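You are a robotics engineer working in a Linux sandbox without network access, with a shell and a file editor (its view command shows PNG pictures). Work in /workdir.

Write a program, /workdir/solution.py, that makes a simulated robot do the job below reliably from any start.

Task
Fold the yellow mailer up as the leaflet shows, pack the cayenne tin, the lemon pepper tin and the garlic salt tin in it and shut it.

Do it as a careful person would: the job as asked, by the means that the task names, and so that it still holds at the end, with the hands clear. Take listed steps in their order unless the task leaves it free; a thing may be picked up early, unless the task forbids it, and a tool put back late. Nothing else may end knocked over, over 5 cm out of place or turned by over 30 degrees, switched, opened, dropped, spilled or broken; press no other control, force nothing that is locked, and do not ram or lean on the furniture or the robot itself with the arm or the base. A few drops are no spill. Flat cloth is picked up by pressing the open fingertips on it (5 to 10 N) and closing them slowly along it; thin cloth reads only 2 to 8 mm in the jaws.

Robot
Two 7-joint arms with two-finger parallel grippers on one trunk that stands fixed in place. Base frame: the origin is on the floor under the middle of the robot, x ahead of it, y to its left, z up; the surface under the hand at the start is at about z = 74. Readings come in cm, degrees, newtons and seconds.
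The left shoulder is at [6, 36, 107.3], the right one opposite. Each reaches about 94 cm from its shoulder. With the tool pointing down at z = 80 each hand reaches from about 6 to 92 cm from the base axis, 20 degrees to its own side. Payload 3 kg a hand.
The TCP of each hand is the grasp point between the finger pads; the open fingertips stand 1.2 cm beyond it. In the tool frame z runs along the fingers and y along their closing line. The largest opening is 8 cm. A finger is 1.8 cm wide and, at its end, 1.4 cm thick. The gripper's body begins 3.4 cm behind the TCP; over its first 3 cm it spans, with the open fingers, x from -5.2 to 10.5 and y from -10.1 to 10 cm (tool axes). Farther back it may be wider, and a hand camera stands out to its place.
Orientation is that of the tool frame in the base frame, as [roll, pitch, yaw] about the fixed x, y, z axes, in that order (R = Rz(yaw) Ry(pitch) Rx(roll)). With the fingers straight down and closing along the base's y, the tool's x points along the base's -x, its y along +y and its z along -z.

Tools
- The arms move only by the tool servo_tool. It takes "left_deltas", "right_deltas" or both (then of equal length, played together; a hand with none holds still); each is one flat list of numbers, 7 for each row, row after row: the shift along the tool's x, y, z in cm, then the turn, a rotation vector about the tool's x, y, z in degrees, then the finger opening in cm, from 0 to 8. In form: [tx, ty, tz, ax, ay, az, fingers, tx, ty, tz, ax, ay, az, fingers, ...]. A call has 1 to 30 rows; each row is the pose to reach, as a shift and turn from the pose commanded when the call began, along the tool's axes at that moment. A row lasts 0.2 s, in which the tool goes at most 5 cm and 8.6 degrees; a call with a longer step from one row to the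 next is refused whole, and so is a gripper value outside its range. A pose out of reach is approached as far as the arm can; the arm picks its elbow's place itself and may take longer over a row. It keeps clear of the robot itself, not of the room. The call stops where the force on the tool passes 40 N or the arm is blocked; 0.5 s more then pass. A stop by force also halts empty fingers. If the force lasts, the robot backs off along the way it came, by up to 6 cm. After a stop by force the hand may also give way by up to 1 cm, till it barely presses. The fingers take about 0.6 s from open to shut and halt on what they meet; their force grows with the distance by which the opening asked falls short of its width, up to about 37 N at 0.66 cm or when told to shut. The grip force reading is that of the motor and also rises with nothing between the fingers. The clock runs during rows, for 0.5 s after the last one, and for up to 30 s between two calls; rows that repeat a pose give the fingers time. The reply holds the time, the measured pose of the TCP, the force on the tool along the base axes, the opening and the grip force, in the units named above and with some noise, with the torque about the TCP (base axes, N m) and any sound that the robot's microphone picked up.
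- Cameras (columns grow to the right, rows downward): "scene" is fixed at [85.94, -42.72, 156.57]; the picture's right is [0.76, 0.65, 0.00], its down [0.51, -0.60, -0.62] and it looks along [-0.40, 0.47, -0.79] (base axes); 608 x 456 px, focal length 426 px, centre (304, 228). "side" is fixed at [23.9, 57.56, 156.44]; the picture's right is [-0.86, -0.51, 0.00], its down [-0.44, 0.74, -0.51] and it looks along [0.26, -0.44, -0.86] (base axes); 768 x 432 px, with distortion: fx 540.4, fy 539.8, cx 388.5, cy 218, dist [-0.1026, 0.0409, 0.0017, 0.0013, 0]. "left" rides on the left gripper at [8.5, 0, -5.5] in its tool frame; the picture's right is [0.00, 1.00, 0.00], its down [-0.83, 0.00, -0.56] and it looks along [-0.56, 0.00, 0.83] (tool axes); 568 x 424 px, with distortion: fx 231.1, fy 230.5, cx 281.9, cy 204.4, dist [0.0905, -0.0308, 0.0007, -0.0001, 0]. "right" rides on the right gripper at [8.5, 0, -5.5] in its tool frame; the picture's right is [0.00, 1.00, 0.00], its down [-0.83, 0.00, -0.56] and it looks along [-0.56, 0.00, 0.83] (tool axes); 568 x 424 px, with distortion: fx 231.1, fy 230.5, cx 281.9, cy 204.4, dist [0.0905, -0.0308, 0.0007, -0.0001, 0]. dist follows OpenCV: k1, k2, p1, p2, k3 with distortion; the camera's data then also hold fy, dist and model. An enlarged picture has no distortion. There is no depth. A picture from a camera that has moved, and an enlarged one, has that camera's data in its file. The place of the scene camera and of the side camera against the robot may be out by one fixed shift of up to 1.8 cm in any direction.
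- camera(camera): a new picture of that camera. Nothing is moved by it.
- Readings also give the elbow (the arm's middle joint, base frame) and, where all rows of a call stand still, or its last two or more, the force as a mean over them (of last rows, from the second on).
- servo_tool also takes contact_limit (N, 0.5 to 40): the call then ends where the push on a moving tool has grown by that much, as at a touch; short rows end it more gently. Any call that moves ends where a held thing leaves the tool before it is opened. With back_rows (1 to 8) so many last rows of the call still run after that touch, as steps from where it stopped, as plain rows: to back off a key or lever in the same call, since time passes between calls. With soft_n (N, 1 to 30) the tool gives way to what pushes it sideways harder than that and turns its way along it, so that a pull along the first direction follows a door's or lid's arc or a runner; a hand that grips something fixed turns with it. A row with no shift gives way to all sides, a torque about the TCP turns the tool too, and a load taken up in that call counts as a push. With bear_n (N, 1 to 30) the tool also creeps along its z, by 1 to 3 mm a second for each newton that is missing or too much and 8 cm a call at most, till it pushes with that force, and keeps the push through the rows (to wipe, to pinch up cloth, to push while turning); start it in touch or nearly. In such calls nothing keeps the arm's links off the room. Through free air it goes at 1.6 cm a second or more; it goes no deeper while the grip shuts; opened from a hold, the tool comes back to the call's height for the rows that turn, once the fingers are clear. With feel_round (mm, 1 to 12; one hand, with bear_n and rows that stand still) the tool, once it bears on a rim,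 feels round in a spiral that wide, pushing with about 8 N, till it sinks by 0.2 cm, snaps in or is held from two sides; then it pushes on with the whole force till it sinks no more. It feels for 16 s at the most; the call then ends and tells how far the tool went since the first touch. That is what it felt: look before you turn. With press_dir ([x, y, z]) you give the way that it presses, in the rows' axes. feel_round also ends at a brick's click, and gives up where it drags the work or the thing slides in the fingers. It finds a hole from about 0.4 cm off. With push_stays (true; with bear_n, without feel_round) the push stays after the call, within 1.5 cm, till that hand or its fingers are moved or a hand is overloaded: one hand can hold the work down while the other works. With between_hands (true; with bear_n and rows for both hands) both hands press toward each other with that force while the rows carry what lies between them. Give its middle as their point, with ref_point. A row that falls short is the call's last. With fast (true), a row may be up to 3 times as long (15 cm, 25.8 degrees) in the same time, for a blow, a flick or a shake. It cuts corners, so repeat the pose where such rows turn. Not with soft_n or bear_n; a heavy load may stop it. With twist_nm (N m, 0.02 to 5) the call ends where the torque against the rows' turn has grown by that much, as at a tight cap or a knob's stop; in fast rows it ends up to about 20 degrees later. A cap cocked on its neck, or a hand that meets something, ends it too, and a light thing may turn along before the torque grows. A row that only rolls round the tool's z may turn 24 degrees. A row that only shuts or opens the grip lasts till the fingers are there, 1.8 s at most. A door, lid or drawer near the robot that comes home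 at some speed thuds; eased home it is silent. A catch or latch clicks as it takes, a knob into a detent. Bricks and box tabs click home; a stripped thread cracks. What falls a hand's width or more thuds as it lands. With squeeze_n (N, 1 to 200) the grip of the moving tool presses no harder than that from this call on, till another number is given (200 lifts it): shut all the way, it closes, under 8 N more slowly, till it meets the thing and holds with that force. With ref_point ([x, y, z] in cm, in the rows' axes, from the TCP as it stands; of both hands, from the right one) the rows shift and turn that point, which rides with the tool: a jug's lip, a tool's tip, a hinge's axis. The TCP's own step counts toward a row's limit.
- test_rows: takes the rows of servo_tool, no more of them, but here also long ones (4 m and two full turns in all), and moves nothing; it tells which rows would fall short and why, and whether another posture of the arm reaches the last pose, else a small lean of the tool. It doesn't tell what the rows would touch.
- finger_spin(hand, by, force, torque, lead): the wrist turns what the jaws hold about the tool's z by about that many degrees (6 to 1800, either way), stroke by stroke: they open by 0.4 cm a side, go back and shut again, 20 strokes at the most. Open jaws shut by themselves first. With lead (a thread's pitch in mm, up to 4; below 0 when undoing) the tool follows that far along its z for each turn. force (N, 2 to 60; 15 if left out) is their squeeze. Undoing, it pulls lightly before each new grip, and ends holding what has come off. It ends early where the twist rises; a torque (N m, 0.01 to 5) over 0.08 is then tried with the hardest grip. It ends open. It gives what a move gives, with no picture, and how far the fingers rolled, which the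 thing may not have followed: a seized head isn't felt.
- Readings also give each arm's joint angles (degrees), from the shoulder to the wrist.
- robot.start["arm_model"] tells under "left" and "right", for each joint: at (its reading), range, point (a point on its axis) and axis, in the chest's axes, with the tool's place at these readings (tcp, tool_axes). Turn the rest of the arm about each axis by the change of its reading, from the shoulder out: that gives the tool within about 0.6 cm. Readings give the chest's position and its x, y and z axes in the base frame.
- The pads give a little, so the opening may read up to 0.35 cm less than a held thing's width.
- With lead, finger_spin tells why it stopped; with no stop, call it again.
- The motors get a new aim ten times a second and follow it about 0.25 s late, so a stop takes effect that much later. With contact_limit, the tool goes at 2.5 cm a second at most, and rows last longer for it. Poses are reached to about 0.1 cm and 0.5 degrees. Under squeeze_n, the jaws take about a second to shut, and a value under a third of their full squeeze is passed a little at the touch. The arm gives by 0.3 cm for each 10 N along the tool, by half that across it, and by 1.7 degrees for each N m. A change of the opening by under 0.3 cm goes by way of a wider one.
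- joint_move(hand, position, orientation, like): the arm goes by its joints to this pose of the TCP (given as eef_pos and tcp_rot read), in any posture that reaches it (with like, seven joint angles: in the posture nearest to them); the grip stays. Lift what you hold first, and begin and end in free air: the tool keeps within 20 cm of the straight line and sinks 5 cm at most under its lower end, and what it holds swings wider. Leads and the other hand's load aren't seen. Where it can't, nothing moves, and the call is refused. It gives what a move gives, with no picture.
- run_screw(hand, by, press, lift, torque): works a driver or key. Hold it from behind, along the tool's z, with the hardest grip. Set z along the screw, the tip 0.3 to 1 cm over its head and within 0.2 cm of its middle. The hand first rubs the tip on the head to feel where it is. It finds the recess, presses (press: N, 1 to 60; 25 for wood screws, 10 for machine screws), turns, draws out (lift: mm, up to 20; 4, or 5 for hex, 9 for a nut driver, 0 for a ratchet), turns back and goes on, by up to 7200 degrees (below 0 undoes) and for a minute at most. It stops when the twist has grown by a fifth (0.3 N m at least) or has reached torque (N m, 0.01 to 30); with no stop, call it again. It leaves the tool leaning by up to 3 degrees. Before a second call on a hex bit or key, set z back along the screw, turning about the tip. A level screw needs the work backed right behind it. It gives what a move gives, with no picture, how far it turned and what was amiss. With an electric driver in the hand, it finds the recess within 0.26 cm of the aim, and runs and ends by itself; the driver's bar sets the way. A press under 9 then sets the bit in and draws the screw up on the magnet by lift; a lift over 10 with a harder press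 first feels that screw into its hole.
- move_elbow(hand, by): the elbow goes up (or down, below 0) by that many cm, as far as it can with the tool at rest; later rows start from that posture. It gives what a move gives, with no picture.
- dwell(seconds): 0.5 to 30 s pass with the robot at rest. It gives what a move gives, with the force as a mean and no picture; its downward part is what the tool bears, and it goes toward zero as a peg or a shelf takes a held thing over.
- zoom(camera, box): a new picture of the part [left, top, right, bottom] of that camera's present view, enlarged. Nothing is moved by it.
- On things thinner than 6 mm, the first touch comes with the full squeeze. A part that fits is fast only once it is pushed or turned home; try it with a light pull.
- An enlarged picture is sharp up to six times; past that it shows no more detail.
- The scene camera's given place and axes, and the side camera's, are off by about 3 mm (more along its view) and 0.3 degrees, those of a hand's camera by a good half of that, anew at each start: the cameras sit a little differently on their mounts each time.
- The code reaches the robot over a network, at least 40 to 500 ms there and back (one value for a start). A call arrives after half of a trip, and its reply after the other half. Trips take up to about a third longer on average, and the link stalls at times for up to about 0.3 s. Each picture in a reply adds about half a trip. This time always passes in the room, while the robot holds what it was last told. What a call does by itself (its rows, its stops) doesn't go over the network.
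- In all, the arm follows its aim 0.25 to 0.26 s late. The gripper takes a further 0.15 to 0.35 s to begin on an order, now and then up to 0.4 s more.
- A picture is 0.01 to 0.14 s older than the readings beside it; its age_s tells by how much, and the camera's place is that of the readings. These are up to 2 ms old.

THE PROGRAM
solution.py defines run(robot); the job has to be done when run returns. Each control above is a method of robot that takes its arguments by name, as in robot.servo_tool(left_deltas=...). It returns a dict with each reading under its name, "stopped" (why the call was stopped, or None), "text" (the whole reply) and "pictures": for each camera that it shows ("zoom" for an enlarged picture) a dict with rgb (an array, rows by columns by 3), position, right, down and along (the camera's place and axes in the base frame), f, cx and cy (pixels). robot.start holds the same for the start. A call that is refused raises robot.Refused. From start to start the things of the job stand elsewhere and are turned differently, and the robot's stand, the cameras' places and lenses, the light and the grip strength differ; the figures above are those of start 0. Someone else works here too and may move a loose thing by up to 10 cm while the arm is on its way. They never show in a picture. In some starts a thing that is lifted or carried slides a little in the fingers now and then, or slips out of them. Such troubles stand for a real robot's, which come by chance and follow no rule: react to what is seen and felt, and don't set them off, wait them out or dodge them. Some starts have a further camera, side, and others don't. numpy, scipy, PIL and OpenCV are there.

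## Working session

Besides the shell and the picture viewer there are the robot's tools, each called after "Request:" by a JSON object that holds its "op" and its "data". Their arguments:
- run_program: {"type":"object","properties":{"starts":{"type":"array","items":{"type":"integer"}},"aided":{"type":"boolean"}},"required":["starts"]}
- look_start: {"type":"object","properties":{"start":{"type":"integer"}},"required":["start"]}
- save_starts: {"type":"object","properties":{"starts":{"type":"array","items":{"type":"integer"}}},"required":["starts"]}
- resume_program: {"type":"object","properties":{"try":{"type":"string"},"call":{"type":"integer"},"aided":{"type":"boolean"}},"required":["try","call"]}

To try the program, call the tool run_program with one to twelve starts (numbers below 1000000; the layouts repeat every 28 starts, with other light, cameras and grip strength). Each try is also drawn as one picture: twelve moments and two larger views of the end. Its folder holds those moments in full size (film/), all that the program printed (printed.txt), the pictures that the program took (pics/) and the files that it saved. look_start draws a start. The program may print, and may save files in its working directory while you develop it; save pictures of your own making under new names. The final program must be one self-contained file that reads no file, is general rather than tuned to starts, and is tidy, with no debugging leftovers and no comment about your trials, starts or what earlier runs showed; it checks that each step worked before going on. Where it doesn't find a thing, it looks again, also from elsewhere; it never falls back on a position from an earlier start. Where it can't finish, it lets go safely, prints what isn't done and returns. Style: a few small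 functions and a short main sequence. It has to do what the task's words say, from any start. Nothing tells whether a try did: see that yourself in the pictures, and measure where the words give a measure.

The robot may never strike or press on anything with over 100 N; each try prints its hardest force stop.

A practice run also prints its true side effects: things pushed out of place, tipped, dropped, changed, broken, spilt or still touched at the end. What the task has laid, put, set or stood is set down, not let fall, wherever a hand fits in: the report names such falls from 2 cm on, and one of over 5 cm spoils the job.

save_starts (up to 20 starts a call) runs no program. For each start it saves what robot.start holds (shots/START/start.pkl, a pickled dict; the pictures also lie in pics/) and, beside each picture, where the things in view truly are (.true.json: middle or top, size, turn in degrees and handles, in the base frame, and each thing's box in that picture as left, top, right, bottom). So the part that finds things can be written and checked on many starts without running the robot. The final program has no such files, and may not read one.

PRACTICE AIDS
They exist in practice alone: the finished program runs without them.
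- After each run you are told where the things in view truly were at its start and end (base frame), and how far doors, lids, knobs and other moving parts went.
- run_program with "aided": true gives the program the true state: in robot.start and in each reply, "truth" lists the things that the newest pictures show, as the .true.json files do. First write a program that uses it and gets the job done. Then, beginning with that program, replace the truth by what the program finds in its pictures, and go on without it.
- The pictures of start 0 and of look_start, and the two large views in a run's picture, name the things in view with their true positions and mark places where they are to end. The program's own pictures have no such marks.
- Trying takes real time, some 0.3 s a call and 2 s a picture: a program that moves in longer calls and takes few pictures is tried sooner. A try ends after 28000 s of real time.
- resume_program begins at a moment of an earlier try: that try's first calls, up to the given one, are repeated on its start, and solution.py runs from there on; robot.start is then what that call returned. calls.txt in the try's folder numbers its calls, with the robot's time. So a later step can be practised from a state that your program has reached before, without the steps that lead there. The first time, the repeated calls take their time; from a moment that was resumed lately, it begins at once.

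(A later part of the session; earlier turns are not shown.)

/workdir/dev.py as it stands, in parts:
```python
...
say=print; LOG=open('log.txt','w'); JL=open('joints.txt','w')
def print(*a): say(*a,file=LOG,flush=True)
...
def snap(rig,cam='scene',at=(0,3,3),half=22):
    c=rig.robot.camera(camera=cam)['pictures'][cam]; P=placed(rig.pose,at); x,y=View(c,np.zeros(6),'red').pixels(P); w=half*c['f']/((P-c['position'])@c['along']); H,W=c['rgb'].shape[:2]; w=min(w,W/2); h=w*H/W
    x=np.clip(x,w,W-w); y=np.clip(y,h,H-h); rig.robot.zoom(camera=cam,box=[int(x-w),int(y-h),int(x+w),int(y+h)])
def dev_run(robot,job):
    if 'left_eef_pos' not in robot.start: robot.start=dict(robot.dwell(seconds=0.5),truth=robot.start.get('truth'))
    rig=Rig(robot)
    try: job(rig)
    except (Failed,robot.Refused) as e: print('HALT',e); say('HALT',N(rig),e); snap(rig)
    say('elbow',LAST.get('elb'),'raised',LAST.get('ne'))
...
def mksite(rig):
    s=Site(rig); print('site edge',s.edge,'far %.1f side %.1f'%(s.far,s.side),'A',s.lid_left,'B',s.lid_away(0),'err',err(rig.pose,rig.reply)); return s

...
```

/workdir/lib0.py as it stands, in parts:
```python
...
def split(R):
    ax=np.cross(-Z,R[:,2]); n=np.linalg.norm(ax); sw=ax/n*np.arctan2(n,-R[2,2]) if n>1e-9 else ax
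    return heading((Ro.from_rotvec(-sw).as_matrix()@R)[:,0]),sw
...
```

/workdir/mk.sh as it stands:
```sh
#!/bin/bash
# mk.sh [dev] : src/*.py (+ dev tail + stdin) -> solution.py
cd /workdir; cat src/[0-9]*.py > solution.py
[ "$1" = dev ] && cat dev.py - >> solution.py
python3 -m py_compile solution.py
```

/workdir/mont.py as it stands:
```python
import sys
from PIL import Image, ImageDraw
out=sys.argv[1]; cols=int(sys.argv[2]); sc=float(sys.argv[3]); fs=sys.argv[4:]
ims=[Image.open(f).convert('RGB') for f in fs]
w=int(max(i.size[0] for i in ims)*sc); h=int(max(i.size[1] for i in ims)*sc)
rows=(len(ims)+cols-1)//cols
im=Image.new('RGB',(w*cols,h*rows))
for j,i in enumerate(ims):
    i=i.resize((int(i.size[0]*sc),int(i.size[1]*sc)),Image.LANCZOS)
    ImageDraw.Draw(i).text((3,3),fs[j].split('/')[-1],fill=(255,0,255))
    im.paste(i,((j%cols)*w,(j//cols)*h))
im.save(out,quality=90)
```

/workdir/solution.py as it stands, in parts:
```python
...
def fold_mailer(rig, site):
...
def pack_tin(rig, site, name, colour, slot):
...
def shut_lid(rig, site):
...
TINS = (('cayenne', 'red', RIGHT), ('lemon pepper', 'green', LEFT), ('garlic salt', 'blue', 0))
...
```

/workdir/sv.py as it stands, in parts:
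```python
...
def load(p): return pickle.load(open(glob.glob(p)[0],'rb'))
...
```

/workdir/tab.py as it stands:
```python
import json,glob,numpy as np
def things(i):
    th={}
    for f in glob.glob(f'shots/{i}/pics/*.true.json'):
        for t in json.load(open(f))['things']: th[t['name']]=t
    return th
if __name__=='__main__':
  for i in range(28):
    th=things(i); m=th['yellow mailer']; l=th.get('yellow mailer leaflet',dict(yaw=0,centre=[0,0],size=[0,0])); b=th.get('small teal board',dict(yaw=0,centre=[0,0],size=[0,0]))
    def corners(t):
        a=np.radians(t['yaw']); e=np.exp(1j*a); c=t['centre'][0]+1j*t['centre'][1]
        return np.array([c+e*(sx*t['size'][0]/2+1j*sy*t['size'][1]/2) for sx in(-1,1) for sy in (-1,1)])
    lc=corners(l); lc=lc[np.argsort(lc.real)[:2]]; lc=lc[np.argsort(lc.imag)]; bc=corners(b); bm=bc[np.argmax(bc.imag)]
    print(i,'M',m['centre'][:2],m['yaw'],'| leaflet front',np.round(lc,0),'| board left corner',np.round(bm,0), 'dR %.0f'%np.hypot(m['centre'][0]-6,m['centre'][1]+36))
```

```bash
cd /workdir; cat dev.py; cat lt.py | head -40; ./mk.sh dev < full.txt
```

```text
# ======== dev
import sys, pickle, traceback
np.set_printoptions(suppress=True,precision=2,linewidth=200)
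say=print; LOG=open('log.txt','w'); JL=open('joints.txt','w')
def print(*a): say(*a,file=LOG,flush=True)
def jlog(rig,tag):
    r=rig.reply; f=lambda v:' '.join('%4d'%round(x) for x in v)
    say('%3d %-16s L'%(N(rig),tag[:16]),f(r['left_joint angles']),' R',f(r['right_joint angles']),' E',f(r['right_elbow']),file=JL,flush=True)
SHOWN={}; VERB=set(); LAST={}; CALL0=[0]
def truth_pose(r):
    th={t['name'].replace('yellow mailer','').strip():t for t in r.get('truth') or []}
    if '' not in th: return None
    loc={'front wall':(0,-5.15),'back wall':(0,5.15),'left outer wall':(-9.82,0),'right outer wall':(9.82,0)}
    a=[(0,0)];q=[th['']['centre'][:2]]
    for n,p in loc.items():
        if n in th: a.append(p); q.append(th[n]['pivot'][:2])
    for s,sg in (('left',-1),('right',1)):
        if s+' wall top' in th and s+' outer wall' in th and abs(th[s+' outer wall']['now'])<3: a.append((15.74*sg,0)); q.append(th[s+' wall top']['pivot'][:2])
    if len(a)<2: return vec(*q[0],th['']['yaw'])
    a=np.array(a,float)@[1,1j]; q=np.array(q)@[1,1j]; e=np.sum((q-q.mean())*np.conj(a-a.mean())); e/=abs(e); o=q.mean()-e*a.mean()
    return vec(o.real,o.imag,np.degrees(np.angle(e)))
def angles(r,tol=2.5):
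    o=[]
    for t in r.get('truth') or []:
        if 'now' in t:
            k=''.join(w[0] for w in t['name'].split()[2:])+('' if 'wing' not in t['name'] else 'g')
            if abs(SHOWN.get(k,0)-t['now'])>tol: o.append('%s=%d'%(k,round(t['now']))); SHOWN[k]=t['now']
        elif t['name']=='yellow mailer' and t['tilt']>2: o.append('tilt%d'%t['tilt'])
    return ' '.join(sorted(o))
def where():
    st=[f for f in traceback.extract_stack() if f.filename==__file__ or 'solution' in f.filename]
    st=[f for f in st if f.name not in ('where','_view','_move','move','go','play','_play','shift','grip','back_out','press','run','job','_look','look','<lambda>','w','attempt','<listcomp>')]
    return (st[-1].name,st[-1].lineno) if st else ('job',0)
def N(rig): return rig.robot._n-1+CALL0[0]
def state(rig,arms):
    o=[]
    for a in arms:
        d=a.tip-a.aimed[0]
        o.append(a.name[0].upper()+str(np.round(a.tip,2))+(f' d{d}' if np.abs(d).max()>0.25 else '')+(f' F{np.round(a.force,1)}' if np.abs(a.force).max()>2 else '')+(f' g{a.width}' if abs(a.width-a.aim[2])>0.1 else ''))
    t=truth_pose(rig.reply)
    if t is not None and apart(t,LAST.get('t',t*0))>0.35: LAST['t']=t; o.append('M%s'%np.round(t,1))
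    return ' '.join(o)+' '+angles(rig.reply)
play0=Rig.play
def _play(rig,rows,wary,options):
    r=play0(rig,rows,wary,options); w=where()
    extra=[l[:170] for l in rig.reply['text'].split('\n') if not l.startswith(('left_','right_','chest','time','stops so','hardest press')) and 'joints allow' not in l and l.strip()]
    jlog(rig,w[0]); LAST['elb']=min(LAST.get('elb',(0,)),(rig.reply['right_elbow'][1],w[0]))
    if rig.reply['right_elbow'][1]<-39: extra.append('ELB%s %s'%(np.round(rig.reply['right_elbow']),np.round(rig.reply['right_joint angles']).astype(int)))
    if extra or w[0] in VERB or 'all' in VERB: print(f'[{N(rig)}] {w[0]}:{w[1]}',state(rig,rows),*extra,*([np.round(a.read('joint angles')).astype(int) for a in rows] if r[0] and 'reach' in r[0] else []))
    return r
Rig.play=_play
view0=Arm.view
def _view(arm,colour='yellow'):
    rb=arm.rig.robot
    class Spy:
        def camera(s,**k): LAST['r']=rb.camera(**k); return LAST['r']
    arm.rig.robot=Spy(); v=view0(arm,colour); arm.rig.robot=rb; r=LAST['r']
    if r.get('truth') is not None:
        pickle.dump(dict(picture=v.picture,fix=arm.fix,truth=r['truth'],tp=truth_pose(r),guess=arm.rig.pose,where=where(),hidden=v.hidden,colour=colour,tip=arm.measured()),open('v%03d_%s.pkl'%(N(arm.rig),where()[0]),'wb'))
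    return v
Arm.view=_view
def err(pose,r=None):
    t=truth_pose(r or LAST['r'])
    if t is None or pose is None: return pose
    return np.r_[seen_from(t,placed(pose,(0,0,0)))[:2],wrap(pose[2]-t[2])]
look0=look; CHEAT=[False]
def _look(arm,model,*a,**k):
    w=where(); rig=arm.rig; before=rig.pose
    if CHEAT[0]:
        v=arm.view(); p=locate(v,model,rig.pose); t=truth_pose(LAST['r'])
        if t is None: t=rig.pose
        print(f'[{N(rig)}] {w[0]} look{arm.name[0]} (cheat) err',err(p),round(refine(v,model,t)[1]),angles(LAST['r'])); rig.pose=t; return apart(t,before)
    m=look0(arm,model,*a,**k); print(f'[{N(rig)}] {w[0]} look{arm.name[0]} moved {m:.2f} err',err(rig.pose),angles(LAST['r'])); return m
look=_look
def traced(name):
    f=globals()[name]
    def w(*a,**k):
        rig=a[0] if isinstance(a[0],Rig) else a[0].rig
        try: r=f(*a,**k)
        except Failed as e: print(f'[{N(rig)}] {name} FAILED {e}',angles(rig.reply)); raise
        print(f"[{N(rig)}] {name} t={rig.reply['time']:.0f}",'' if r is None else r,angles(rig.reply),tins(rig) if 'tin' in name else ''); return r
    globals()[name]=w
def snap(rig,cam='scene',at=(0,3,3),half=22):
    c=rig.robot.camera(camera=cam)['pictures'][cam]; P=placed(rig.pose,at); x,y=View(c,np.zeros(6),'red').pixels(P); w=half*c['f']/((P-c['position'])@c['along']); H,W=c['rgb'].shape[:2]; w=min(w,W/2); h=w*H/W
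    x=np.clip(x,w,W-w); y=np.clip(y,h,H-h); rig.robot.zoom(camera=cam,box=[int(x-w),int(y-h),int(x+w),int(y+h)])
def dev_run(robot,job):
    if 'left_eef_pos' not in robot.start: robot.start=dict(robot.dwell(seconds=0.5),truth=robot.start.get('truth'))
    rig=Rig(robot)
    try: job(rig)
    except (Failed,robot.Refused) as e: print('HALT',e); say('HALT',N(rig),e); snap(rig)
    say('elbow',LAST.get('elb'),'raised',LAST.get('ne'))
for n in 'slide_blank calibrate curl_lid crease_back fold_front_wall take_hold fold_ears stand_back_wall raise_side roll_hem latch_hem fold_wing fold_tuck slid_by set_aside spot_tin pick_tin stow_tin in_box hold_down swing_lid tuck_in is_shut'.split(): traced(n)
def mksite(rig):
    s=Site(rig); print('site edge',s.edge,'far %.1f side %.1f'%(s.far,s.side),'A',s.lid_left,'B',s.lid_away(0),'err',err(rig.pose,rig.reply)); return s

def tins(rig):
    o=[]; tp=truth_pose(rig.reply); tp=rig.pose if tp is None else tp
    for t in rig.reply.get('truth') or []:
        if t['name'].endswith(' tin') and np.abs(vec(*t['centre'])-LAST.get(t['name'],0)).max()>0.25:
            LAST[t['name']]=vec(*t['centre']); o.append('%s%s/%d/%d'%(t['name'][0],seen_from(tp,t['centre']).round(1),wrap(t['yaw']-tp[2]),t['tilt']))
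    return ' '.join(o)
me0=Arm.mind_elbow
def _me(a):
    r=a.rig.reply; me0(a)
    if r is not a.rig.reply: LAST['ne']=LAST.get('ne',0)+1; jlog(a.rig,'RAISE')
Arm.mind_elbow=_me
def resumed(rig,call,fixL=None,fixR=None,edge=34,far=78,side=22):
    CALL0[0]=call; t=truth_pose(rig.robot.start)
    if t is None: t=truth_pose(rig.robot.camera(camera='scene'))
    rig.pose=t
    if fixL is not None: rig.left.fix=vec(*fixL); rig.right.fix=vec(*fixR)
    s=Site.__new__(Site); s.edge,s.far,s.side=edge,far,side; return s
import sys,re,glob
for pat in sys.argv[1:]:
  for r in sorted(glob.glob(f'runs/{pat}*')):
    t=open(r+'/log.txt').read(); a=re.findall(r'\[(\d+)\] roll_hem t',t); b=re.findall(r'\[(\d+)\] latch_hem t',t)
    print(r.split('start')[1],[int(y)-int(x) for x,y in zip(a,b)],end='; ')
  print()
```

```bash
cd /workdir; cat > full2.txt <<'E'
def job(rig):
    VERB.update(['latch_hem','roll_hem','stow_tin','pick_tin'])
    site=mksite(rig); fold_mailer(rig,site)
    for t in TINS: pack_tin(rig,site,*t)
    shut_lid(rig,site); snap(rig); say('DONE',rig.reply['time'])
def run(robot): dev_run(robot,job)
E
./mk.sh dev < full2.txt; cp solution.py /tmp/dev_sol.py; tail -3 solution.py
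```

```text
    for t in TINS: pack_tin(rig,site,*t)
    shut_lid(rig,site); snap(rig); say('DONE',rig.reply['time'])
def run(robot): dev_run(robot,job)
```

Request:
{"op": "run_program", "data": {"starts": [118,131], "aided": true}}

```text
start 118: the program ran to its end; ended at 485 s after 212 calls; force stops 1, the hardest at 40 N; side effects: none; picture: runs/102_start118/film.png
truly, at the start (base frame, cm): yellow mailer middle [52.0, 25.0, 74.1], turned -64.0 degrees; cayenne tin middle [86.7, -9.2, 75.6], turned 148.0 degrees; yellow mailer inside top [52.3, 25.2, 74.3], turned -64.0 degrees; lemon pepper tin middle [81.8, -16.2, 75.6], turned 143.0 degrees; garlic salt tin middle [76.9, -23.1, 75.6], turned 149.0 degrees; yellow mailer back wall middle [59.3, 28.6, 74.1], turned to -0.0 degrees (shut 90.0, open 0.0); yellow mailer right back ear middle [64.2, 17.9, 74.1], turned to 0.0 degrees (shut 90.0, open 0.0); yellow mailer right outer wall middle [57.5, 13.5, 74.1], turned to -0.0 degrees (shut 90.0, open 0.0); yellow mailer front wall middle [44.7, 21.5, 74.1], turned to 0.0 degrees (shut 90.0, open 0.0); yellow mailer lid middle [66.4, 32.0, 74.1], turned to -0.0 degrees (shut 90.0, open 0.0); yellow mailer right wall top middle [59.0, 10.6, 74.1], turned to -0.0 degrees (shut 90.0, open 0.0); yellow mailer right front ear middle [49.9, 11.0, 74.1], turned to -0.0 degrees (shut 90.0, open 0.0); yellow mailer right lid wing middle [71.2, 22.3, 74.1], turned to 0.0 degrees (shut 90.0, open 0.0); yellow mailer left back ear middle [54.0, 39.1, 74.1], turned to 0.0 degrees (shut 90.0, open 0.0); yellow mailer left outer wall middle [46.4, 36.6, 74.1], turned to -0.0 degrees (shut 90.0, open 0.0); yellow mailer right inner wall middle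 [60.4, 7.7, 74.1], turned to -0.0 degrees (shut 90.0, open 0.0)
truly, at the end (base frame, cm): yellow mailer middle [50.0, 22.3, 74.1], turned -90.0 degrees; cayenne tin middle [86.7, -9.2, 75.6], turned 148.0 degrees; yellow mailer inside top [50.4, 22.3, 74.3], turned -90.0 degrees; lemon pepper tin middle [81.8, -16.2, 75.6], turned 143.0 degrees; garlic salt tin middle [76.9, -23.1, 75.6], turned 149.0 degrees; yellow mailer lid middle [59.0, 22.3, 83.9], turned to -31.9 degrees (shut 90.0, open 0.0); yellow mailer right lid wing middle [57.4, 13.6, 85.3], turned to 91.2 degrees (shut 90.0, open 0.0); yellow mailer tuck flap middle [61.7, 22.3, 90.4], turned to 47.9 degrees (shut 90.0, open 0.0); yellow mailer right wall top middle [50.0, 12.7, 80.1], turned to 87.4 degrees (shut 90.0, open 0.0); yellow mailer left lid wing middle [57.3, 30.8, 85.3], turned to 94.9 degrees (shut 90.0, open 0.0); yellow mailer back wall middle [55.5, 22.3, 77.1], turned to 83.2 degrees (shut 90.0, open 0.0); yellow mailer right inner wall middle [50.0, 13.1, 77.2], turned to 91.9 degrees (shut 90.0, open 0.0); yellow mailer front wall middle [44.7, 22.3, 77.1], turned to 85.8 degrees (shut 90.0, open 0.0); yellow mailer right back ear middle [53.3, 12.8, 77.2], turned to 89.4 degrees (shut 90.0, open 0.0); yellow mailer right outer wall middle [50.1, 12.4, 77.1], turned to 89.5 degrees (shut 90.0, open 0.0); yellow mailer left wall top middle [50.0, 31.8, 80.1], turned to 82.5 degrees (shut 90.0, open 0.0)
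truly, parts that move: yellow mailer back wall turns from 90 (shut) to 0 (open) degrees: -0 at the start, -0.1 to 143.9 on the way, 83.2 at the end; yellow mailer right back ear turns from 90 (shut) to 0 (open) degrees: 0 at the start, -21 to 143 on the way, 89.4 at the end; yellow mailer right outer wall turns from 90 (shut) to 0 (open) degrees: -0 at the start, -0 to 90.4 on the way, 89.5 at the end; yellow mailer front wall turns from 90 (shut) to 0 (open) degrees: 0 at the start, 0 to 96.4 on the way, 85.8 at the end; yellow mailer lid turns from 90 (shut) to 0 (open) degrees: -0 at the start, -56.9 to 29.2 on the way, -31.9 at the end; yellow mailer right wall top turns from 90 (shut) to 0 (open) degrees: -0 at the start, -0 to 90.8 on the way, 87.4 at the end; yellow mailer right front ear turns from 90 (shut) to 0 (open) degrees: -0 at the start, -0 to 171.3 on the way, 89.4 at the end; yellow mailer right lid wing turns from 90 (shut) to 0 (open) degrees: 0 at the start, 0 to 167.6 on the way, 91.2 at the end
HALT 210 the cayenne tin is not to be seen
elbow (-36.61, 'overlook') raised 7

start 131: the program ran to its end; ended at 706 s after 335 calls; force stops 0; side effects: none; picture: runs/102_start131/film.png
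truly, at the start (base frame, cm): yellow mailer middle [36.8, 10.3, 74.1], turned -103.0 degrees; cayenne tin middle [70.5, -13.0, 75.6], turned 100.0 degrees; yellow mailer inside top [37.2, 10.2, 74.3], turned -103.0 degrees; lemon pepper tin middle [62.1, -14.0, 75.6], turned 95.0 degrees; garlic salt tin middle [53.6, -15.0, 75.6], turned 101.0 degrees; small teal board middle [62.1, -14.0, 74.4], turned 97.0 degrees; yellow mailer left back ear middle [47.2, 20.0, 74.1], turned to 0.0 degrees (shut 90.0, open 0.0); yellow mailer left lid wing middle [54.9, 17.3, 74.1], turned to 0.0 degrees (shut 90.0, open 0.0); yellow mailer back wall middle [44.8, 8.5, 74.1], turned to -0.0 degrees (shut 90.0, open 0.0); yellow mailer lid middle [52.5, 6.7, 74.1], turned to -0.0 degrees (shut 90.0, open 0.0); yellow mailer left outer wall middle [39.7, 22.8, 74.1], turned to -0.0 degrees (shut 90.0, open 0.0); yellow mailer left wall top middle [40.4, 26.0, 74.1], turned to -0.0 degrees (shut 90.0, open 0.0); yellow mailer right lid wing middle [50.1, -3.9, 74.1], turned to 0.0 degrees (shut 90.0, open 0.0); yellow mailer left inner wall middle [41.1, 29.1, 74.1], turned to -0.0 degrees (shut 90.0, open 0.0); yellow mailer leaflet middle [77.4, 22.7, 87.3], turned -101.0 degrees; yellow mailer tuck flap middle [59.9, 5.1, 74.1], turned to -0.0 degrees (shut 90.0, open 0.0)
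truly, at the end (base frame, cm): yellow mailer middle [45.7, 21.6, 74.1], turned -90.0 degrees; cayenne tin middle [46.2, 16.3, 75.1], turned 0.0 degrees; yellow mailer inside top [46.1, 21.6, 74.3], turned -90.0 degrees; lemon pepper tin middle [46.5, 26.9, 75.1], turned 0.0 degrees; garlic salt tin middle [46.2, 21.6, 75.1], turned 0.0 degrees; yellow mailer right wall top middle [45.7, 12.0, 80.0], turned to 94.1 degrees (shut 90.0, open 0.0); yellow mailer left wall top middle [45.6, 31.1, 80.1], turned to 84.8 degrees (shut 90.0, open 0.0); yellow mailer right front ear middle [42.6, 12.0, 77.1], turned to 89.4 degrees (shut 90.0, open 0.0); yellow mailer right outer wall middle [45.7, 11.7, 77.1], turned to 89.5 degrees (shut 90.0, open 0.0); yellow mailer right lid wing middle [45.8, 12.9, 77.7], turned to 91.5 degrees (shut 90.0, open 0.0); yellow mailer left front ear middle [42.5, 31.1, 77.1], turned to 89.4 degrees (shut 90.0, open 0.0); yellow mailer right inner wall middle [45.7, 12.4, 77.1], turned to 85.2 degrees (shut 90.0, open 0.0); yellow mailer left outer wall middle [45.6, 31.4, 77.1], turned to 89.5 degrees (shut 90.0, open 0.0); yellow mailer right back ear middle [48.5, 12.1, 76.9], turned to 89.4 degrees (shut 90.0, open 0.0); yellow mailer left inner wall middle [45.6, 30.7, 77.2], turned to 94.4 degrees (shut 90.0, open 0.0); yellow mailer left lid wing middle [45.7, 30.2, 77.7], turned to 92.3 degrees (shut 90.0, open 0.0)
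truly, parts that move: yellow mailer left back ear turns from 90 (shut) to 0 (open) degrees: 0 at the start, -21.9 to 144.6 on the way, 89.5 at the end; yellow mailer left lid wing turns from 90 (shut) to 0 (open) degrees: 0 at the start, -1.5 to 167.8 on the way, 92.3 at the end; yellow mailer back wall turns from 90 (shut) to 0 (open) degrees: -0 at the start, -0 to 144.3 on the way, 91.3 at the end; yellow mailer lid turns from 90 (shut) to 0 (open) degrees: -0 at the start, -57 to 91.4 on the way, 91.3 at the end; yellow mailer left outer wall turns from 90 (shut) to 0 (open) degrees: -0 at the start, -0 to 90.4 on the way, 89.5 at the end; yellow mailer left wall top turns from 90 (shut) to 0 (open) degrees: -0 at the start, -0 to 87.6 on the way, 84.8 at the end; yellow mailer right lid wing turns from 90 (shut) to 0 (open) degrees: 0 at the start, 0 to 166.3 on the way, 91.5 at the end; yellow mailer left inner wall turns from 90 (shut) to 0 (open) degrees: -0 at the start, -0 to 109.9 on the way, 94.4 at the end
DONE 703.5
elbow (-36.19, 'overlook') raised 7
```

```bash
cd /workdir; cut -c1-250 runs/102_start118/log.txt | grep -v roll_hem: | head -90
```

```text
site edge 38.0 far 79.0 side 22.0 A [ 50.  20. -18.] B [ 50.  22. -90.] err [ 0.04 -0.21 -0.13]
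[10] slide_blank t=26   
[30] calibrate t=51 True  
[32] pin_blank lookl moved 0.14 err [-0.04  0.1  -0.35] 
[35] pin_blank lookl moved 0.04 err [-0.04  0.08 -0.25] 
[48] curl_lid t=82  l=8 
[56] crease_back:758 L[-0.1   8.97  4.07] g3.99 M[ 50.   20.4 -13.8] bw=84 l=-28 lbe=-8 rbe=-8 stopped in row 8 (right hand): the force on the tool passed its limit at 40 N (the readings are from after the stop); the commanded pose is now the measure
[58] crease_back t=114 True bw=80 
[60] fold_front_wall lookr moved 1.07 err [-0.   -0.09  0.04] 
[62] fold_front_wall lookr moved 0.01 err [-0.01 -0.09  0.05] 
[74] fold_front_wall t=154  bw=70 fw=89 
[78] bring lookl moved 0.24 err [ 0.16  0.1  -0.21] 
[84] fold_ears t=185  lbe=77 lfe=87 
[87] stand_back_wall t=193   
[95] raise_side t=209 True lbe=81 liw=6 low=63 lwt=7 
[99] roll_hem t=223   
[100] latch_hem:897 L[-8.43 -0.98  2.35] g3.4 lbe=90 liw=93 lwt=56
[101] latch_hem:898 L[-8.51 -0.83  1.87] d[-0.03 -0.08  0.72] F[-2.3 -5.4 24.1] lbe=94
[102] latch_hem:902 L[-8.49 -0.78  1.83] d[-0.03 -0.06  0.74] F[-1.9 -3.6 24.5] liw=90 lwt=63
[103] latch_hem:902 L[-8.46 -0.78  1.78] d[-0.04 -0.03  0.72] F[-3.2 -1.9 23.9] bw=78 liw=86 lwt=68
[104] latch_hem:902 L[-8.5  -0.74  1.71] d[-0.03 -0.05  0.8 ] F[-2.  -2.8 26.6] liw=80 lwt=75
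[105] latch_hem:902 L[-8.48 -0.75  1.6 ] d[-0.04 -0.06  0.76] F[-2.6 -4.  25.2] bw=82 lbe=91 liw=70 lwt=84
[106] latch_hem:903 L[-8.5  -1.27  1.95] d[-0.   -0.27 -0.25] liw=78 lwt=75
[107] latch_hem:904 L[-9.13 -1.23  2.06] F[-4.4 -0.   0.9] g1.7 liw=94 stopped in row 4 (left hand): the held thing left the tool; the commanded pose is now the measured one
[108] latch_hem:904 L[-9.51 -1.07  2.29] F[-3.   1.2 -3.3] g0.88 liw=112 lwt=68
[109] latch_hem:905 L[-9.51 -1.03  2.25] F[-2.8 -0.1 -0.7] g0.92 
[110] latch_hem:906 L[-9.53 -0.88  1.62] d[-0.06 -0.06  0.68] F[-4.1 -4.1 22.7] g0.93 M[ 50.3  24.  -90.7] liw=97 lwt=84 heard: click
[111] latch_hem:907 L[-9.6  -1.18  1.82] d[-0.1  -0.18 -0.28] F[-4.4  1.4 -3.1] g0.94 M[ 50.1  24.1 -90. ] 
[112] latch_hem:909 L[-9.48 -1.19  1.95] 
[113] latch_hem:911 L[-9.55 -1.04  8.89] 
[113] latch_hem t=278   
[122] take_hold t=296   
[126] bring lookr moved 0.24 err [ 0.04  0.16 -0.05] 
[133] fold_ears t=325  rbe=75 rfe=92 
[143] raise_side t=342 True rbe=84 riw=6 row=62 rwt=7 
[149] roll_hem t=357   
[150] latch_hem:897 R[ 8.45 -1.08  2.27] riw=62
[151] latch_hem:898 R[ 8.23 -1.03  1.55] d[ 0.06 -0.11  0.74] F[ 4.1 -6.9 24.5] g3.2 rbe=93
[152] latch_hem:903 R[ 8.66 -1.22  1.61] g4.55 rbe=89 rfe=89 stopped in row 1 (right hand): the held thing left the tool; the commanded pose is now the measured one
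[153] latch_hem:903 R[ 8.5  -0.96  2.23] 
[154] latch_hem:904 R[ 9.44 -0.95  2.34] g0.9 riw=109 rwt=71
[155] latch_hem:905 R[ 9.45 -0.96  2.34] g0.96 
[156] latch_hem:906 R[ 9.39 -0.82  1.58] d[ 0.11 -0.08  0.79] F[ 7.4 -4.9 26.2] g0.97 riw=91 rwt=90 heard: click
[157] latch_hem:907 R[ 9.63 -1.18  1.58] d[ 0.13 -0.18 -0.52] F[-1.7  2.9 -1.2] g0.97 M[ 49.9  29.1 -90.6] 
[158] latch_hem:909 R[ 9.77 -1.18  1.62] 
[159] latch_hem:911 R[ 9.61 -1.17  8.64] rlwg=68
[159] latch_hem t=380   
[169] fold_wing t=404  l=-33 rlwg=91 
[178] take_hold t=422   
[182] bring lookl moved 0.25 err [ 0.17  0.08 -0.42] 
[188] fold_wing t=444  llwg=95 
[196] fold_tuck t=462  fw=86 tf=48 
[200] watch_box lookl moved 0.12 err [ 0.1   0.04 -0.41] 
[207] spot_tin t=479   c[31.6 36.6  1.6]/-122/0 l[38.6 31.7  1.6]/-127/0 g[45.4 26.8  1.6]/-121/0
[210] in_box t=484 False  
HALT the cayenne tin is not to be seen
```

```bash
cd /workdir; f=$(ls runs/102_start118/pics/*_right.png | tail -4); python3 mont.py /tmp/a.png 2 1 $f; ls runs/101_start118/film; ls runs/101_start131/pics | grep png | tail -32 | tr '\n' ' '
```

```text
00_0s.png
01_21s.png
02_47s.png
03_66s.png
04_92s.png
05_117s.png
06_151s.png
07_179s.png
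08_226s.png
09_279s.png
10_350s.png
11_396s.png
077_right.png 099_left.png 120_left.png 158_right.png 177_right.png 205_right.png 219_left.png 225_left.png 238_left.png 242_right.png 246_right.png 255_left.png 256_right.png 267_right.png 269_left.png 272_right.png 276_right.png 285_left.png 286_right.png 296_right.png 299_left.png 302_right.png 306_right.png 314_left.png 315_right.png 323_right.png 325_left.png 332_left.png 335_left.png 339_left.png 369_left.png 370_left.png 
```

View /tmp/a.png

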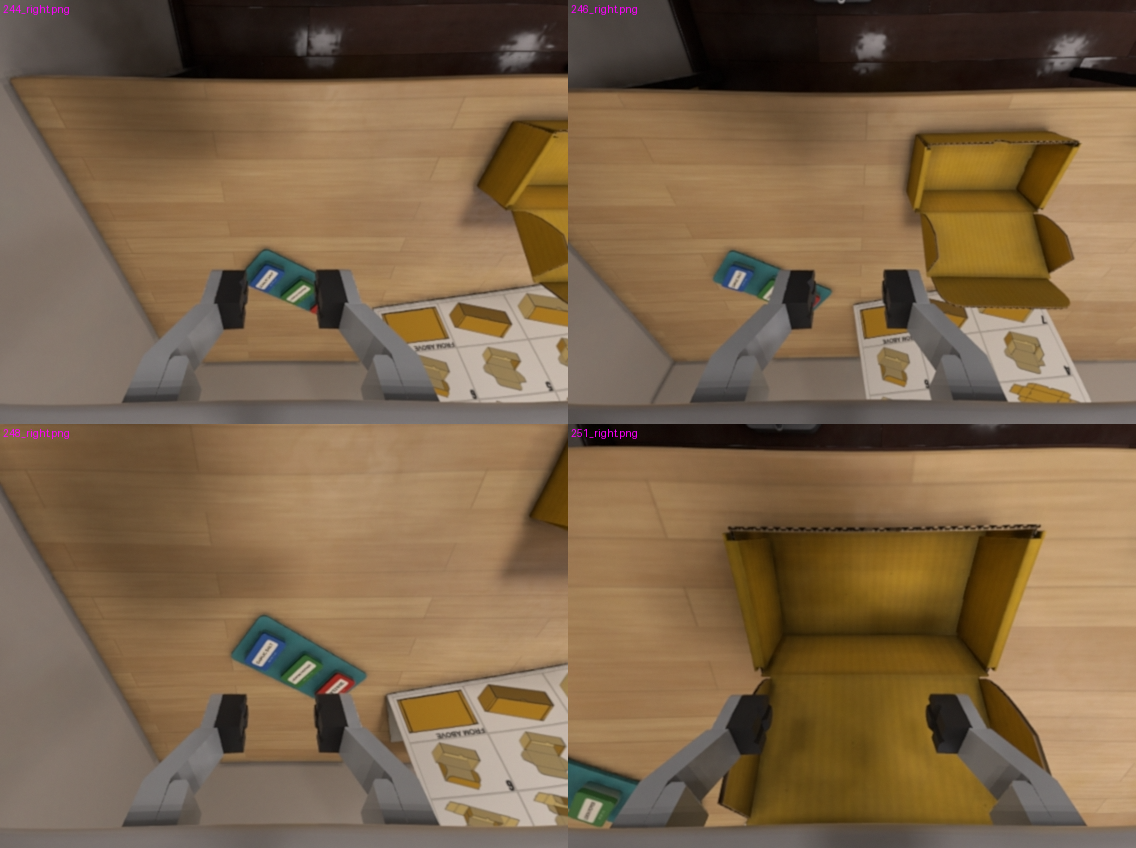

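```bash
cd /workdir; cp final_v1.py solution.py; ls shots | tr '\n' ' '; echo; ls shots/6 shots/6/pics; python3 - <<'E'
import json,glob,numpy as np
rows=[]
for d in glob.glob('shots/*'):
    s=int(d.split('/')[1]); T={}
    for f in glob.glob(d+'/pics/*.true.json'):
        j=json.load(open(f)); j=j if isinstance(j,list) else j.get('things',j)
        for t in j:
            if t['name'].endswith(' tin'): T[t['name'][0]]=(t['centre'],t['yaw'])
    for k,(c,y) in T.items():
        dd=np.hypot(c[0]-6,c[1]+36); a=(np.degrees(np.arctan2(c[1]+36,c[0]-6))-y+90)%180-90
        rows.append((round(dd,1),s,s%28,k,c[:2],y,round(a)))
rows.sort(reverse=True)
for r in rows[:25]: print(r)
print(rows[-5:])
E
cat tplan.py | head -40
```

```text
0 1 10 11 12 13 14 15 16 17 18 19 2 20 21 22 23 24 25 26 27 3 4 5 6 7 8 9 
shots/6:
pics
start.pkl

shots/6/pics:
000_left.json
000_left.png
000_left.true.json
000_right.json
000_right.png
000_right.true.json
000_scene.json
000_scene.png
000_scene.true.json
000_side.json
000_side.png
000_side.true.json
(np.float64(85.0), 6, 6, 'c', [86.7, -9.2], 148.0, 50)
(np.float64(78.3), 6, 6, 'l', [81.8, -16.2], 143.0, 52)
(np.float64(76.9), 17, 17, 'c', [81.9, -23.7], 83.0, -74)
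(np.float64(76.0), 12, 12, 'c', [80.7, -22.1], 90.0, -79)
(np.float64(72.6), 1, 1, 'c', [75.1, -13.7], 105.0, -87)
(np.float64(72.1), 6, 6, 'g', [76.9, -23.1], 149.0, 41)
(np.float64(71.1), 10, 10, 'c', [71.1, -7.5], 161.0, 43)
(np.float64(68.9), 17, 17, 'l', [73.5, -22.3], 78.0, -67)
(np.float64(68.7), 7, 7, 'c', [73.3, -22.4], 61.0, -50)
(np.float64(68.5), 19, 19, 'c', [70.5, -13.0], 100.0, -80)
(np.float64(67.7), 12, 12, 'l', [72.2, -21.7], 85.0, -73)
(np.float64(67.3), 22, 22, 'g', [70.7, -17.3], -89.0, -75)
(np.float64(65.7), 23, 23, 'g', [71.0, -26.2], -143.0, -28)
(np.float64(65.2), 10, 10, 'l', [67.9, -15.4], 156.0, 42)
(np.float64(64.3), 11, 11, 'g', [67.1, -15.9], 2.0, 16)
(np.float64(64.2), 1, 1, 'l', [66.8, -15.5], 100.0, -81)
(np.float64(63.2), 20, 20, 'g', [68.0, -23.8], -121.0, -48)
(np.float64(63.1), 27, 27, 'g', [63.8, -10.7], 15.0, 9)
(np.float64(62.9), 2, 2, 'c', [67.7, -23.8], 36.0, -25)
(np.float64(62.8), 7, 7, 'l', [66.1, -17.9], 56.0, -39)
(np.float64(62.7), 23, 23, 'l', [66.4, -19.1], -149.0, -15)
(np.float64(61.9), 27, 27, 'l', [65.5, -19.0], 9.0, 7)
(np.float64(61.9), 11, 11, 'l', [66.8, -24.4], -4.0, 15)
(np.float64(61.8), 27, 27, 'c', [67.2, -27.3], 14.0, -6)
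(np.float64(61.0), 17, 17, 'g', [65.1, -20.9], 84.0, -70)
[(np.float64(43.5), 15, 15, 'c', [49.4, -32.9], 12.0, -8), (np.float64(43.4), 5, 5, 'l', [44.2, -15.3], -144.0, -8), (np.float64(42.9), 5, 5, 'c', [39.0, -8.6], -139.0, -1), (np.float64(42.4), 8, 8, 'c', [47.6, -27.7], 11.0, 0), (np.float64(42.3), 4, 4, 'g', [48.0, -30.6], 180.0, 7)]
import glob
for f in sorted(glob.glob('src/[1-4]*.py')): exec(open(f).read())
from tab import things
import pickle
np.set_printoptions(precision=1,suppress=True,linewidth=170)
E={0:23,1:33,2:35,3:38,4:35,5:24,6:40,7:34,8:35,9:29,10:34,11:31,12:41,13:35,14:36,15:40,16:44,17:34,18:40,19:25,20:40,21:33,22:33,23:43,24:36,25:27,26:35,27:33}
for s in range(28):
    th=things(s); m=th['yellow mailer']; l=th.get('yellow mailer leaflet'); pose=vec(*m['centre'][:2],m['yaw'])
    V=View(pickle.load(open(f'shots/{s}/start.pkl','rb'))['pictures']['left'],np.zeros(6),'pale')
    foot=search(V,LEAFLET,vec(pose[0]+24,22,0),18,24,1)
    leaf=placed((*l['centre'][:2],l['yaw']),[(u,-9.65,0) for u in np.linspace(-21,21,40)]) if l else placed(foot,LEAFLET[:,0])
    t=th['lemon pepper tin']; board=placed((*t['centre'][:2],th.get('small teal board',t)['yaw']),[(u,v,0) for u in np.linspace(-6,6,7) for v in np.linspace(-13,13,14)])
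    class S: pass
    S.things=np.concatenate([leaf,board]); S.edge=E[s]; far=leaf[(leaf[:,1]>8)&(leaf[:,1]<40),0].min(); ah=min(max(S.edge+12,50),far-26); goal=vec(ah,max(22,board[:,1].max()+23)-max(ah-42,0)/4,-18)
    o=[]
    for i in range(6):
        if apart(pose,goal)<2: break
        way=way_to(pose,goal); free=lambda pair: next((i for i,p in enumerate(way) if not notches_free(S,p,pair)),len(way))
        k=max(range(8),key=lambda k:free(NOTCH_PAIRS[k])); n=free(NOTCH_PAIRS[k])
        if n<2: o.append('STUCK %s'%pose); break
        pose=way[n-1]; o.append((k,round(pose[2])))
    print(s,m['yaw'],'leaf',leaf.mean(0)[:2],l and wrap(l['yaw']+90),'seen',foot,'goal',goal[:2],o)
```

```bash
cd /workdir; ls -d runs/*_start62 runs/*_start6 runs/*_start34 runs/*_start90 2>/dev/null; for r in $(ls -d runs/*_start62 | tail -1); do grep -n "tin\|set_aside\|slid\|in_box\|HALT" $r/log.txt | cut -c1-220; done; ls runs | sed 's/.*start//' | sort -n | uniq | tr '\n' ' '; cat ed.py
```

```text
runs/096_start62
runs/097_start62
runs/098_start62
2:[10] slide_blank t=27   
34:[222] spot_tin t=498 [ 86.5  -9.  -34. ]  c[31.2 36.6  1.6]/-121/0 l[38.1 31.7  1.6]/-126/0 g[45.1 26.8  1.6]/-120/0
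37:[234] pick_tin t=520 False  c[23.1 -3.1  0.8]/-121/0
39:[241] spot_tin t=529 [ 47.   -1.5 -34. ]  
40:[248] pick_tin t=540 True  c[23.2 -3.1  4.8]/-121/0
42:[252] slid_by t=542 -0.05402286923661759  
43:[257] stow_tin t=553 True  c[5.1 0.3 1.1]/-90/0
44:[259] in_box t=554 True  
46:[264] spot_tin t=560 [ 81.5 -16.  -36. ]  
48:[274] pick_tin t=578 False  l[23.2 -3.   0.9]/-127/0
50:[281] spot_tin t=587 [ 47.   -1.5 -38. ]  
51:[288] pick_tin t=598 True  l[23.2 -3.2  4.7]/-127/0
53:[292] slid_by t=600 -0.022441936183153988  
54:[297] stow_tin t=612 True  l[-5.4  0.6  1.1]/-90/0
55:[299] in_box t=613 True  
57:[304] spot_tin t=619 [ 77. -23. -30.]  
58:[311] pick_tin t=629 True  g[45.3 26.8  4.9]/-121/0
60:[316] slid_by t=634 -0.029358088155018613  
61:[321] stow_tin t=644 True  g[0.  0.5 1.1]/-89/0
62:[323] in_box t=645 True  
2 5 7 8 9 12 14 24 25 27 28 29 30 31 33 35 36 37 40 41 44 45 47 48 50 53 55 57 58 59 60 61 62 63 66 67 69 71 74 76 112 113 114 115 116 117 118 119 120 121 122 123 124 125 126 127 128 129 130 131 132 133 135 136 def sub(f,*pairs):
    f=f if f.endswith('dev.py') else 'src/'+f; s=open(f).read()
    for a,b in zip(pairs[::2],pairs[1::2]):
        assert s.count(a)==1,(f,a,s.count(a)); s=s.replace(a,b)
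    open(f,'w').write(s)
def cut(f,start,end,new):
    f='src/'+f; s=open(f).read(); a=s.index(start); b=s.index(end,a) if end else len(s); open(f,'w').write(s[:a]+new+s[b:])
```

```bash
cd /workdir; python3 mont.py /tmp/a.png 3 0.9 runs/101_start131/pics/{242_right,246_right,255_left,256_right,267_right,269_left}.png; awk '$1>=198 && $1<=235' runs/101_start131/calls.txt | tr '\n' ';'; echo; grep -n "stow_tin\|slid\|pick_tin" runs/102_start131/log.txt | cut -c1-220 | head -40
```

```text
198 477.7 s servo_tool;199 477.9 s camera;200 480.2 s servo_tool;201 483.7 s joint_move;202 483.9 s camera;203 486.2 s servo_tool;204 488.1 s servo_tool;205 489.4 s servo_tool;206 489.7 s camera;207 491.0 s servo_tool;208 493.4 s servo_tool;209 495.5 s servo_tool;210 496.7 s servo_tool;211 498.8 s servo_tool;212 500.7 s servo_tool;213 501.8 s servo_tool;214 503.5 s servo_tool;215 503.8 s camera;216 504.8 s camera;217 506.9 s servo_tool;218 508.1 s servo_tool;219 509.8 s servo_tool;220 511.1 s servo_tool;221 512.5 s servo_tool;222 513.8 s servo_tool;223 515.8 s servo_tool;224 517.4 s servo_tool;225 518.7 s servo_tool;226 519.0 s camera;227 520.1 s servo_tool;228 520.3 s camera;229 522.3 s servo_tool;230 525.0 s joint_move;231 525.3 s camera;232 527.6 s servo_tool;233 529.6 s servo_tool;234 530.5 s servo_tool;235 530.8 s camera;
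2:[11] slide_blank t=35   
62:[206] pick_tin:1055 R[35.02 25.2   5.11] M[ 45.8  22.3 -90.1] 
63:[207] pick_tin:1056 R[35.17 25.08  1.58] 
64:[208] pick_tin:1058 R[35.17 25.08  1.59] g4.82 
65:[209] pick_tin:1058 R[35.1  24.9   4.61] g4.82 
66:[209] pick_tin t=503 True  c[35.2 24.7  4.7]/-169/0
67:[212] stow_tin:1092 R[22.17  0.49  4.58] g4.82 
69:[215] slid_by t=509 0.014900813622952092  
70:[217] stow_tin:1098 R[4.98 0.6  5.93] g4.82 
71:[218] stow_tin:1101 R[5.23 0.54 2.02] g4.82 
72:[219] stow_tin:1104 R[5.13 0.47 2.  ] M[ 45.8  21.8 -89.5] 
73:[220] stow_tin:1105 R[4.1  0.48 9.47] 
74:[220] stow_tin t=523 True  c[5.2 0.5 1.1]/88/0
78:[232] pick_tin:1055 R[36.11 15.98  4.87] 
79:[233] pick_tin:1056 R[36.1  15.95  1.44] 
80:[234] pick_tin:1058 R[36.1  15.94  1.44] g4.82 
81:[235] pick_tin:1058 R[35.94 16.02  4.56] g4.82 
82:[235] pick_tin t=543 True  l[35.7 16.1  4.7]/-175/0
83:[237] stow_tin:1092 R[22.12  0.43  4.58] g4.82 
85:[240] slid_by t=548 0.025162787771027595  
86:[242] stow_tin:1098 R[-4.87  0.41  5.81] g4.82 
87:[243] stow_tin:1101 R[-5.16  0.49  2.07] F[ 1.1 -0.9  3. ] g4.82 
88:[244] stow_tin:1104 R[-5.19  0.49  1.83] M[ 45.8  22.2 -89.3] 
89:[245] stow_tin:1105 R[-4.05  0.39  9.29] 
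90:[245] stow_tin t=561 True  l[-5.3  0.8  1.1]/89/0
94:[257] pick_tin:1055 R[37.21  7.58  5.08] 
95:[258] pick_tin:1056 R[37.21  7.62  1.45] 
96:[259] pick_tin:1058 R[37.24  7.61  1.45] g4.84 
97:[260] pick_tin:1058 R[37.34  7.62  4.59] g3.84 
98:[260] pick_tin t=581 False  
101:[272] pick_tin:1055 R[37.09  7.63  5.08] 
102:[273] pick_tin:1056 R[37.27  7.73  1.46] 
103:[274] pick_tin:1058 R[37.27  7.72  1.45] g4.85 
104:[275] pick_tin:1058 R[37.24  7.53  4.65] g4.85 
105:[275] pick_tin t=604 True  g[37.2  7.2  4.8]/-169/0
106:[278] stow_tin:1092 R[21.89  0.42  4.57] g4.85 
108:[281] slid_by t=610 -0.08913082825105934  
109:[283] stow_tin:1098 R[0.02 0.42 6.29] g4.85 
110:[284] stow_tin:1101 R[-0.04  0.3   2.27] g4.85 
111:[285] stow_tin:1104 R[-0.05  0.3   2.29] 
```

View /tmp/a.png

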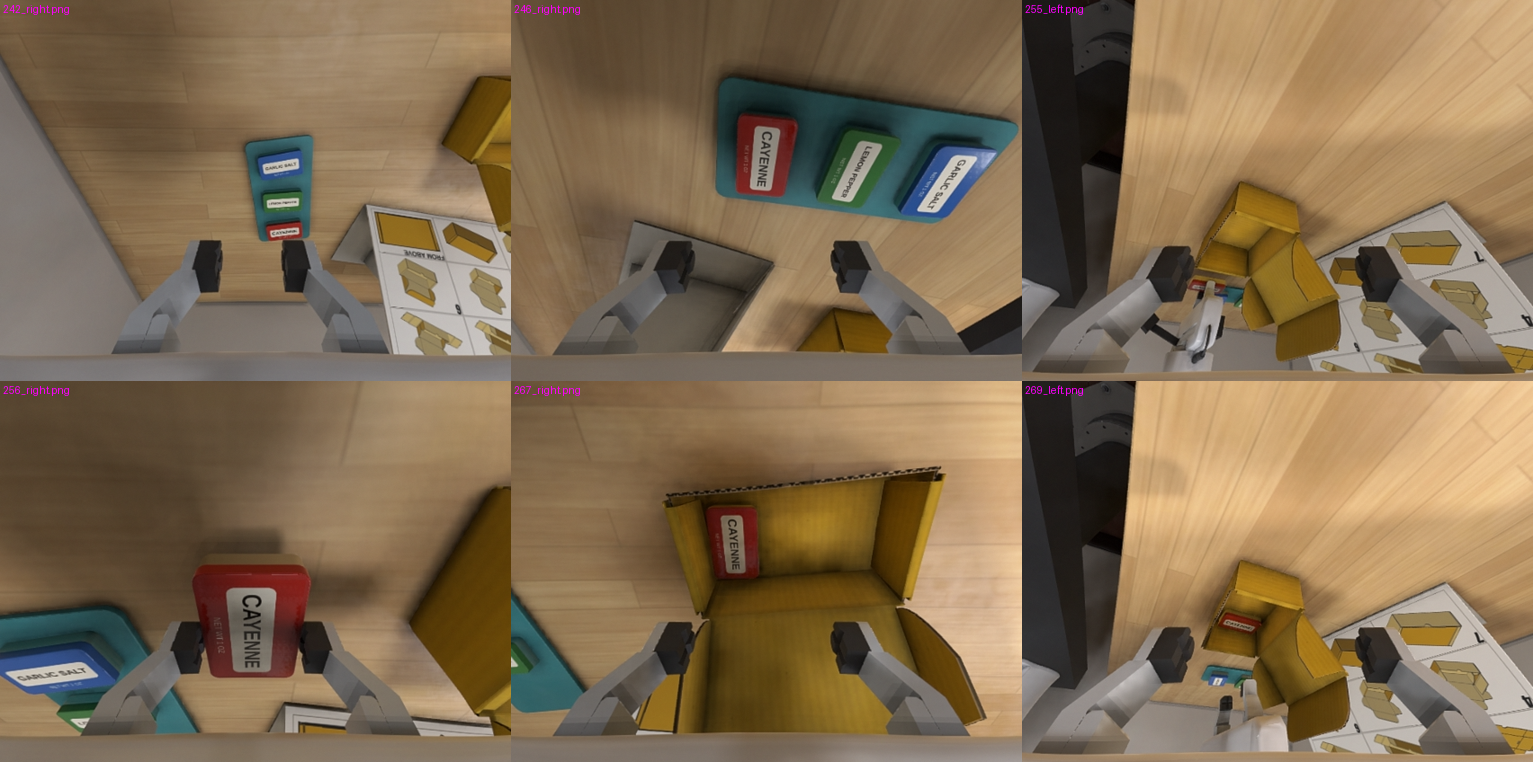

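```bash
cd /workdir; cat > held.py <<'E'
import glob,json,os,sys,numpy as np
from PIL import Image
# held-tin pictures: right picture whose number directly follows a left picture, late in the run
out=[]
for d in sorted(glob.glob('runs/10[01]_start*')):
    ns={int(os.path.basename(f)[:3]):f for f in glob.glob(d+'/pics/*.png') if 'scene' not in f and 'side' not in f}
    for n,f in sorted(ns.items()):
        if n>200 and 'right' in f and n-1 in ns and 'left' in ns[n-1]:
            j=json.load(open(f.replace('.png','.json')))
            if j['position'][2]<88: out.append(f)
if __name__=='__main__':
    print(len(out))
    W=190;H=200
    im=Image.new('RGB',(W*9,H*((len(out)+8)//9)))
    from PIL import ImageDraw
    for i,f in enumerate(out):
        c=Image.open(f).convert('RGB').crop((187,160,377,360)); ImageDraw.Draw(c).text((2,2),f.split('start')[1].replace('/pics/',' ')[:7],fill=(255,255,0))
        im.paste(c,((i%9)*W,(i//9)*H))
    im.save('/tmp/a.png')
E
python3 held.py
```

```text
69
```

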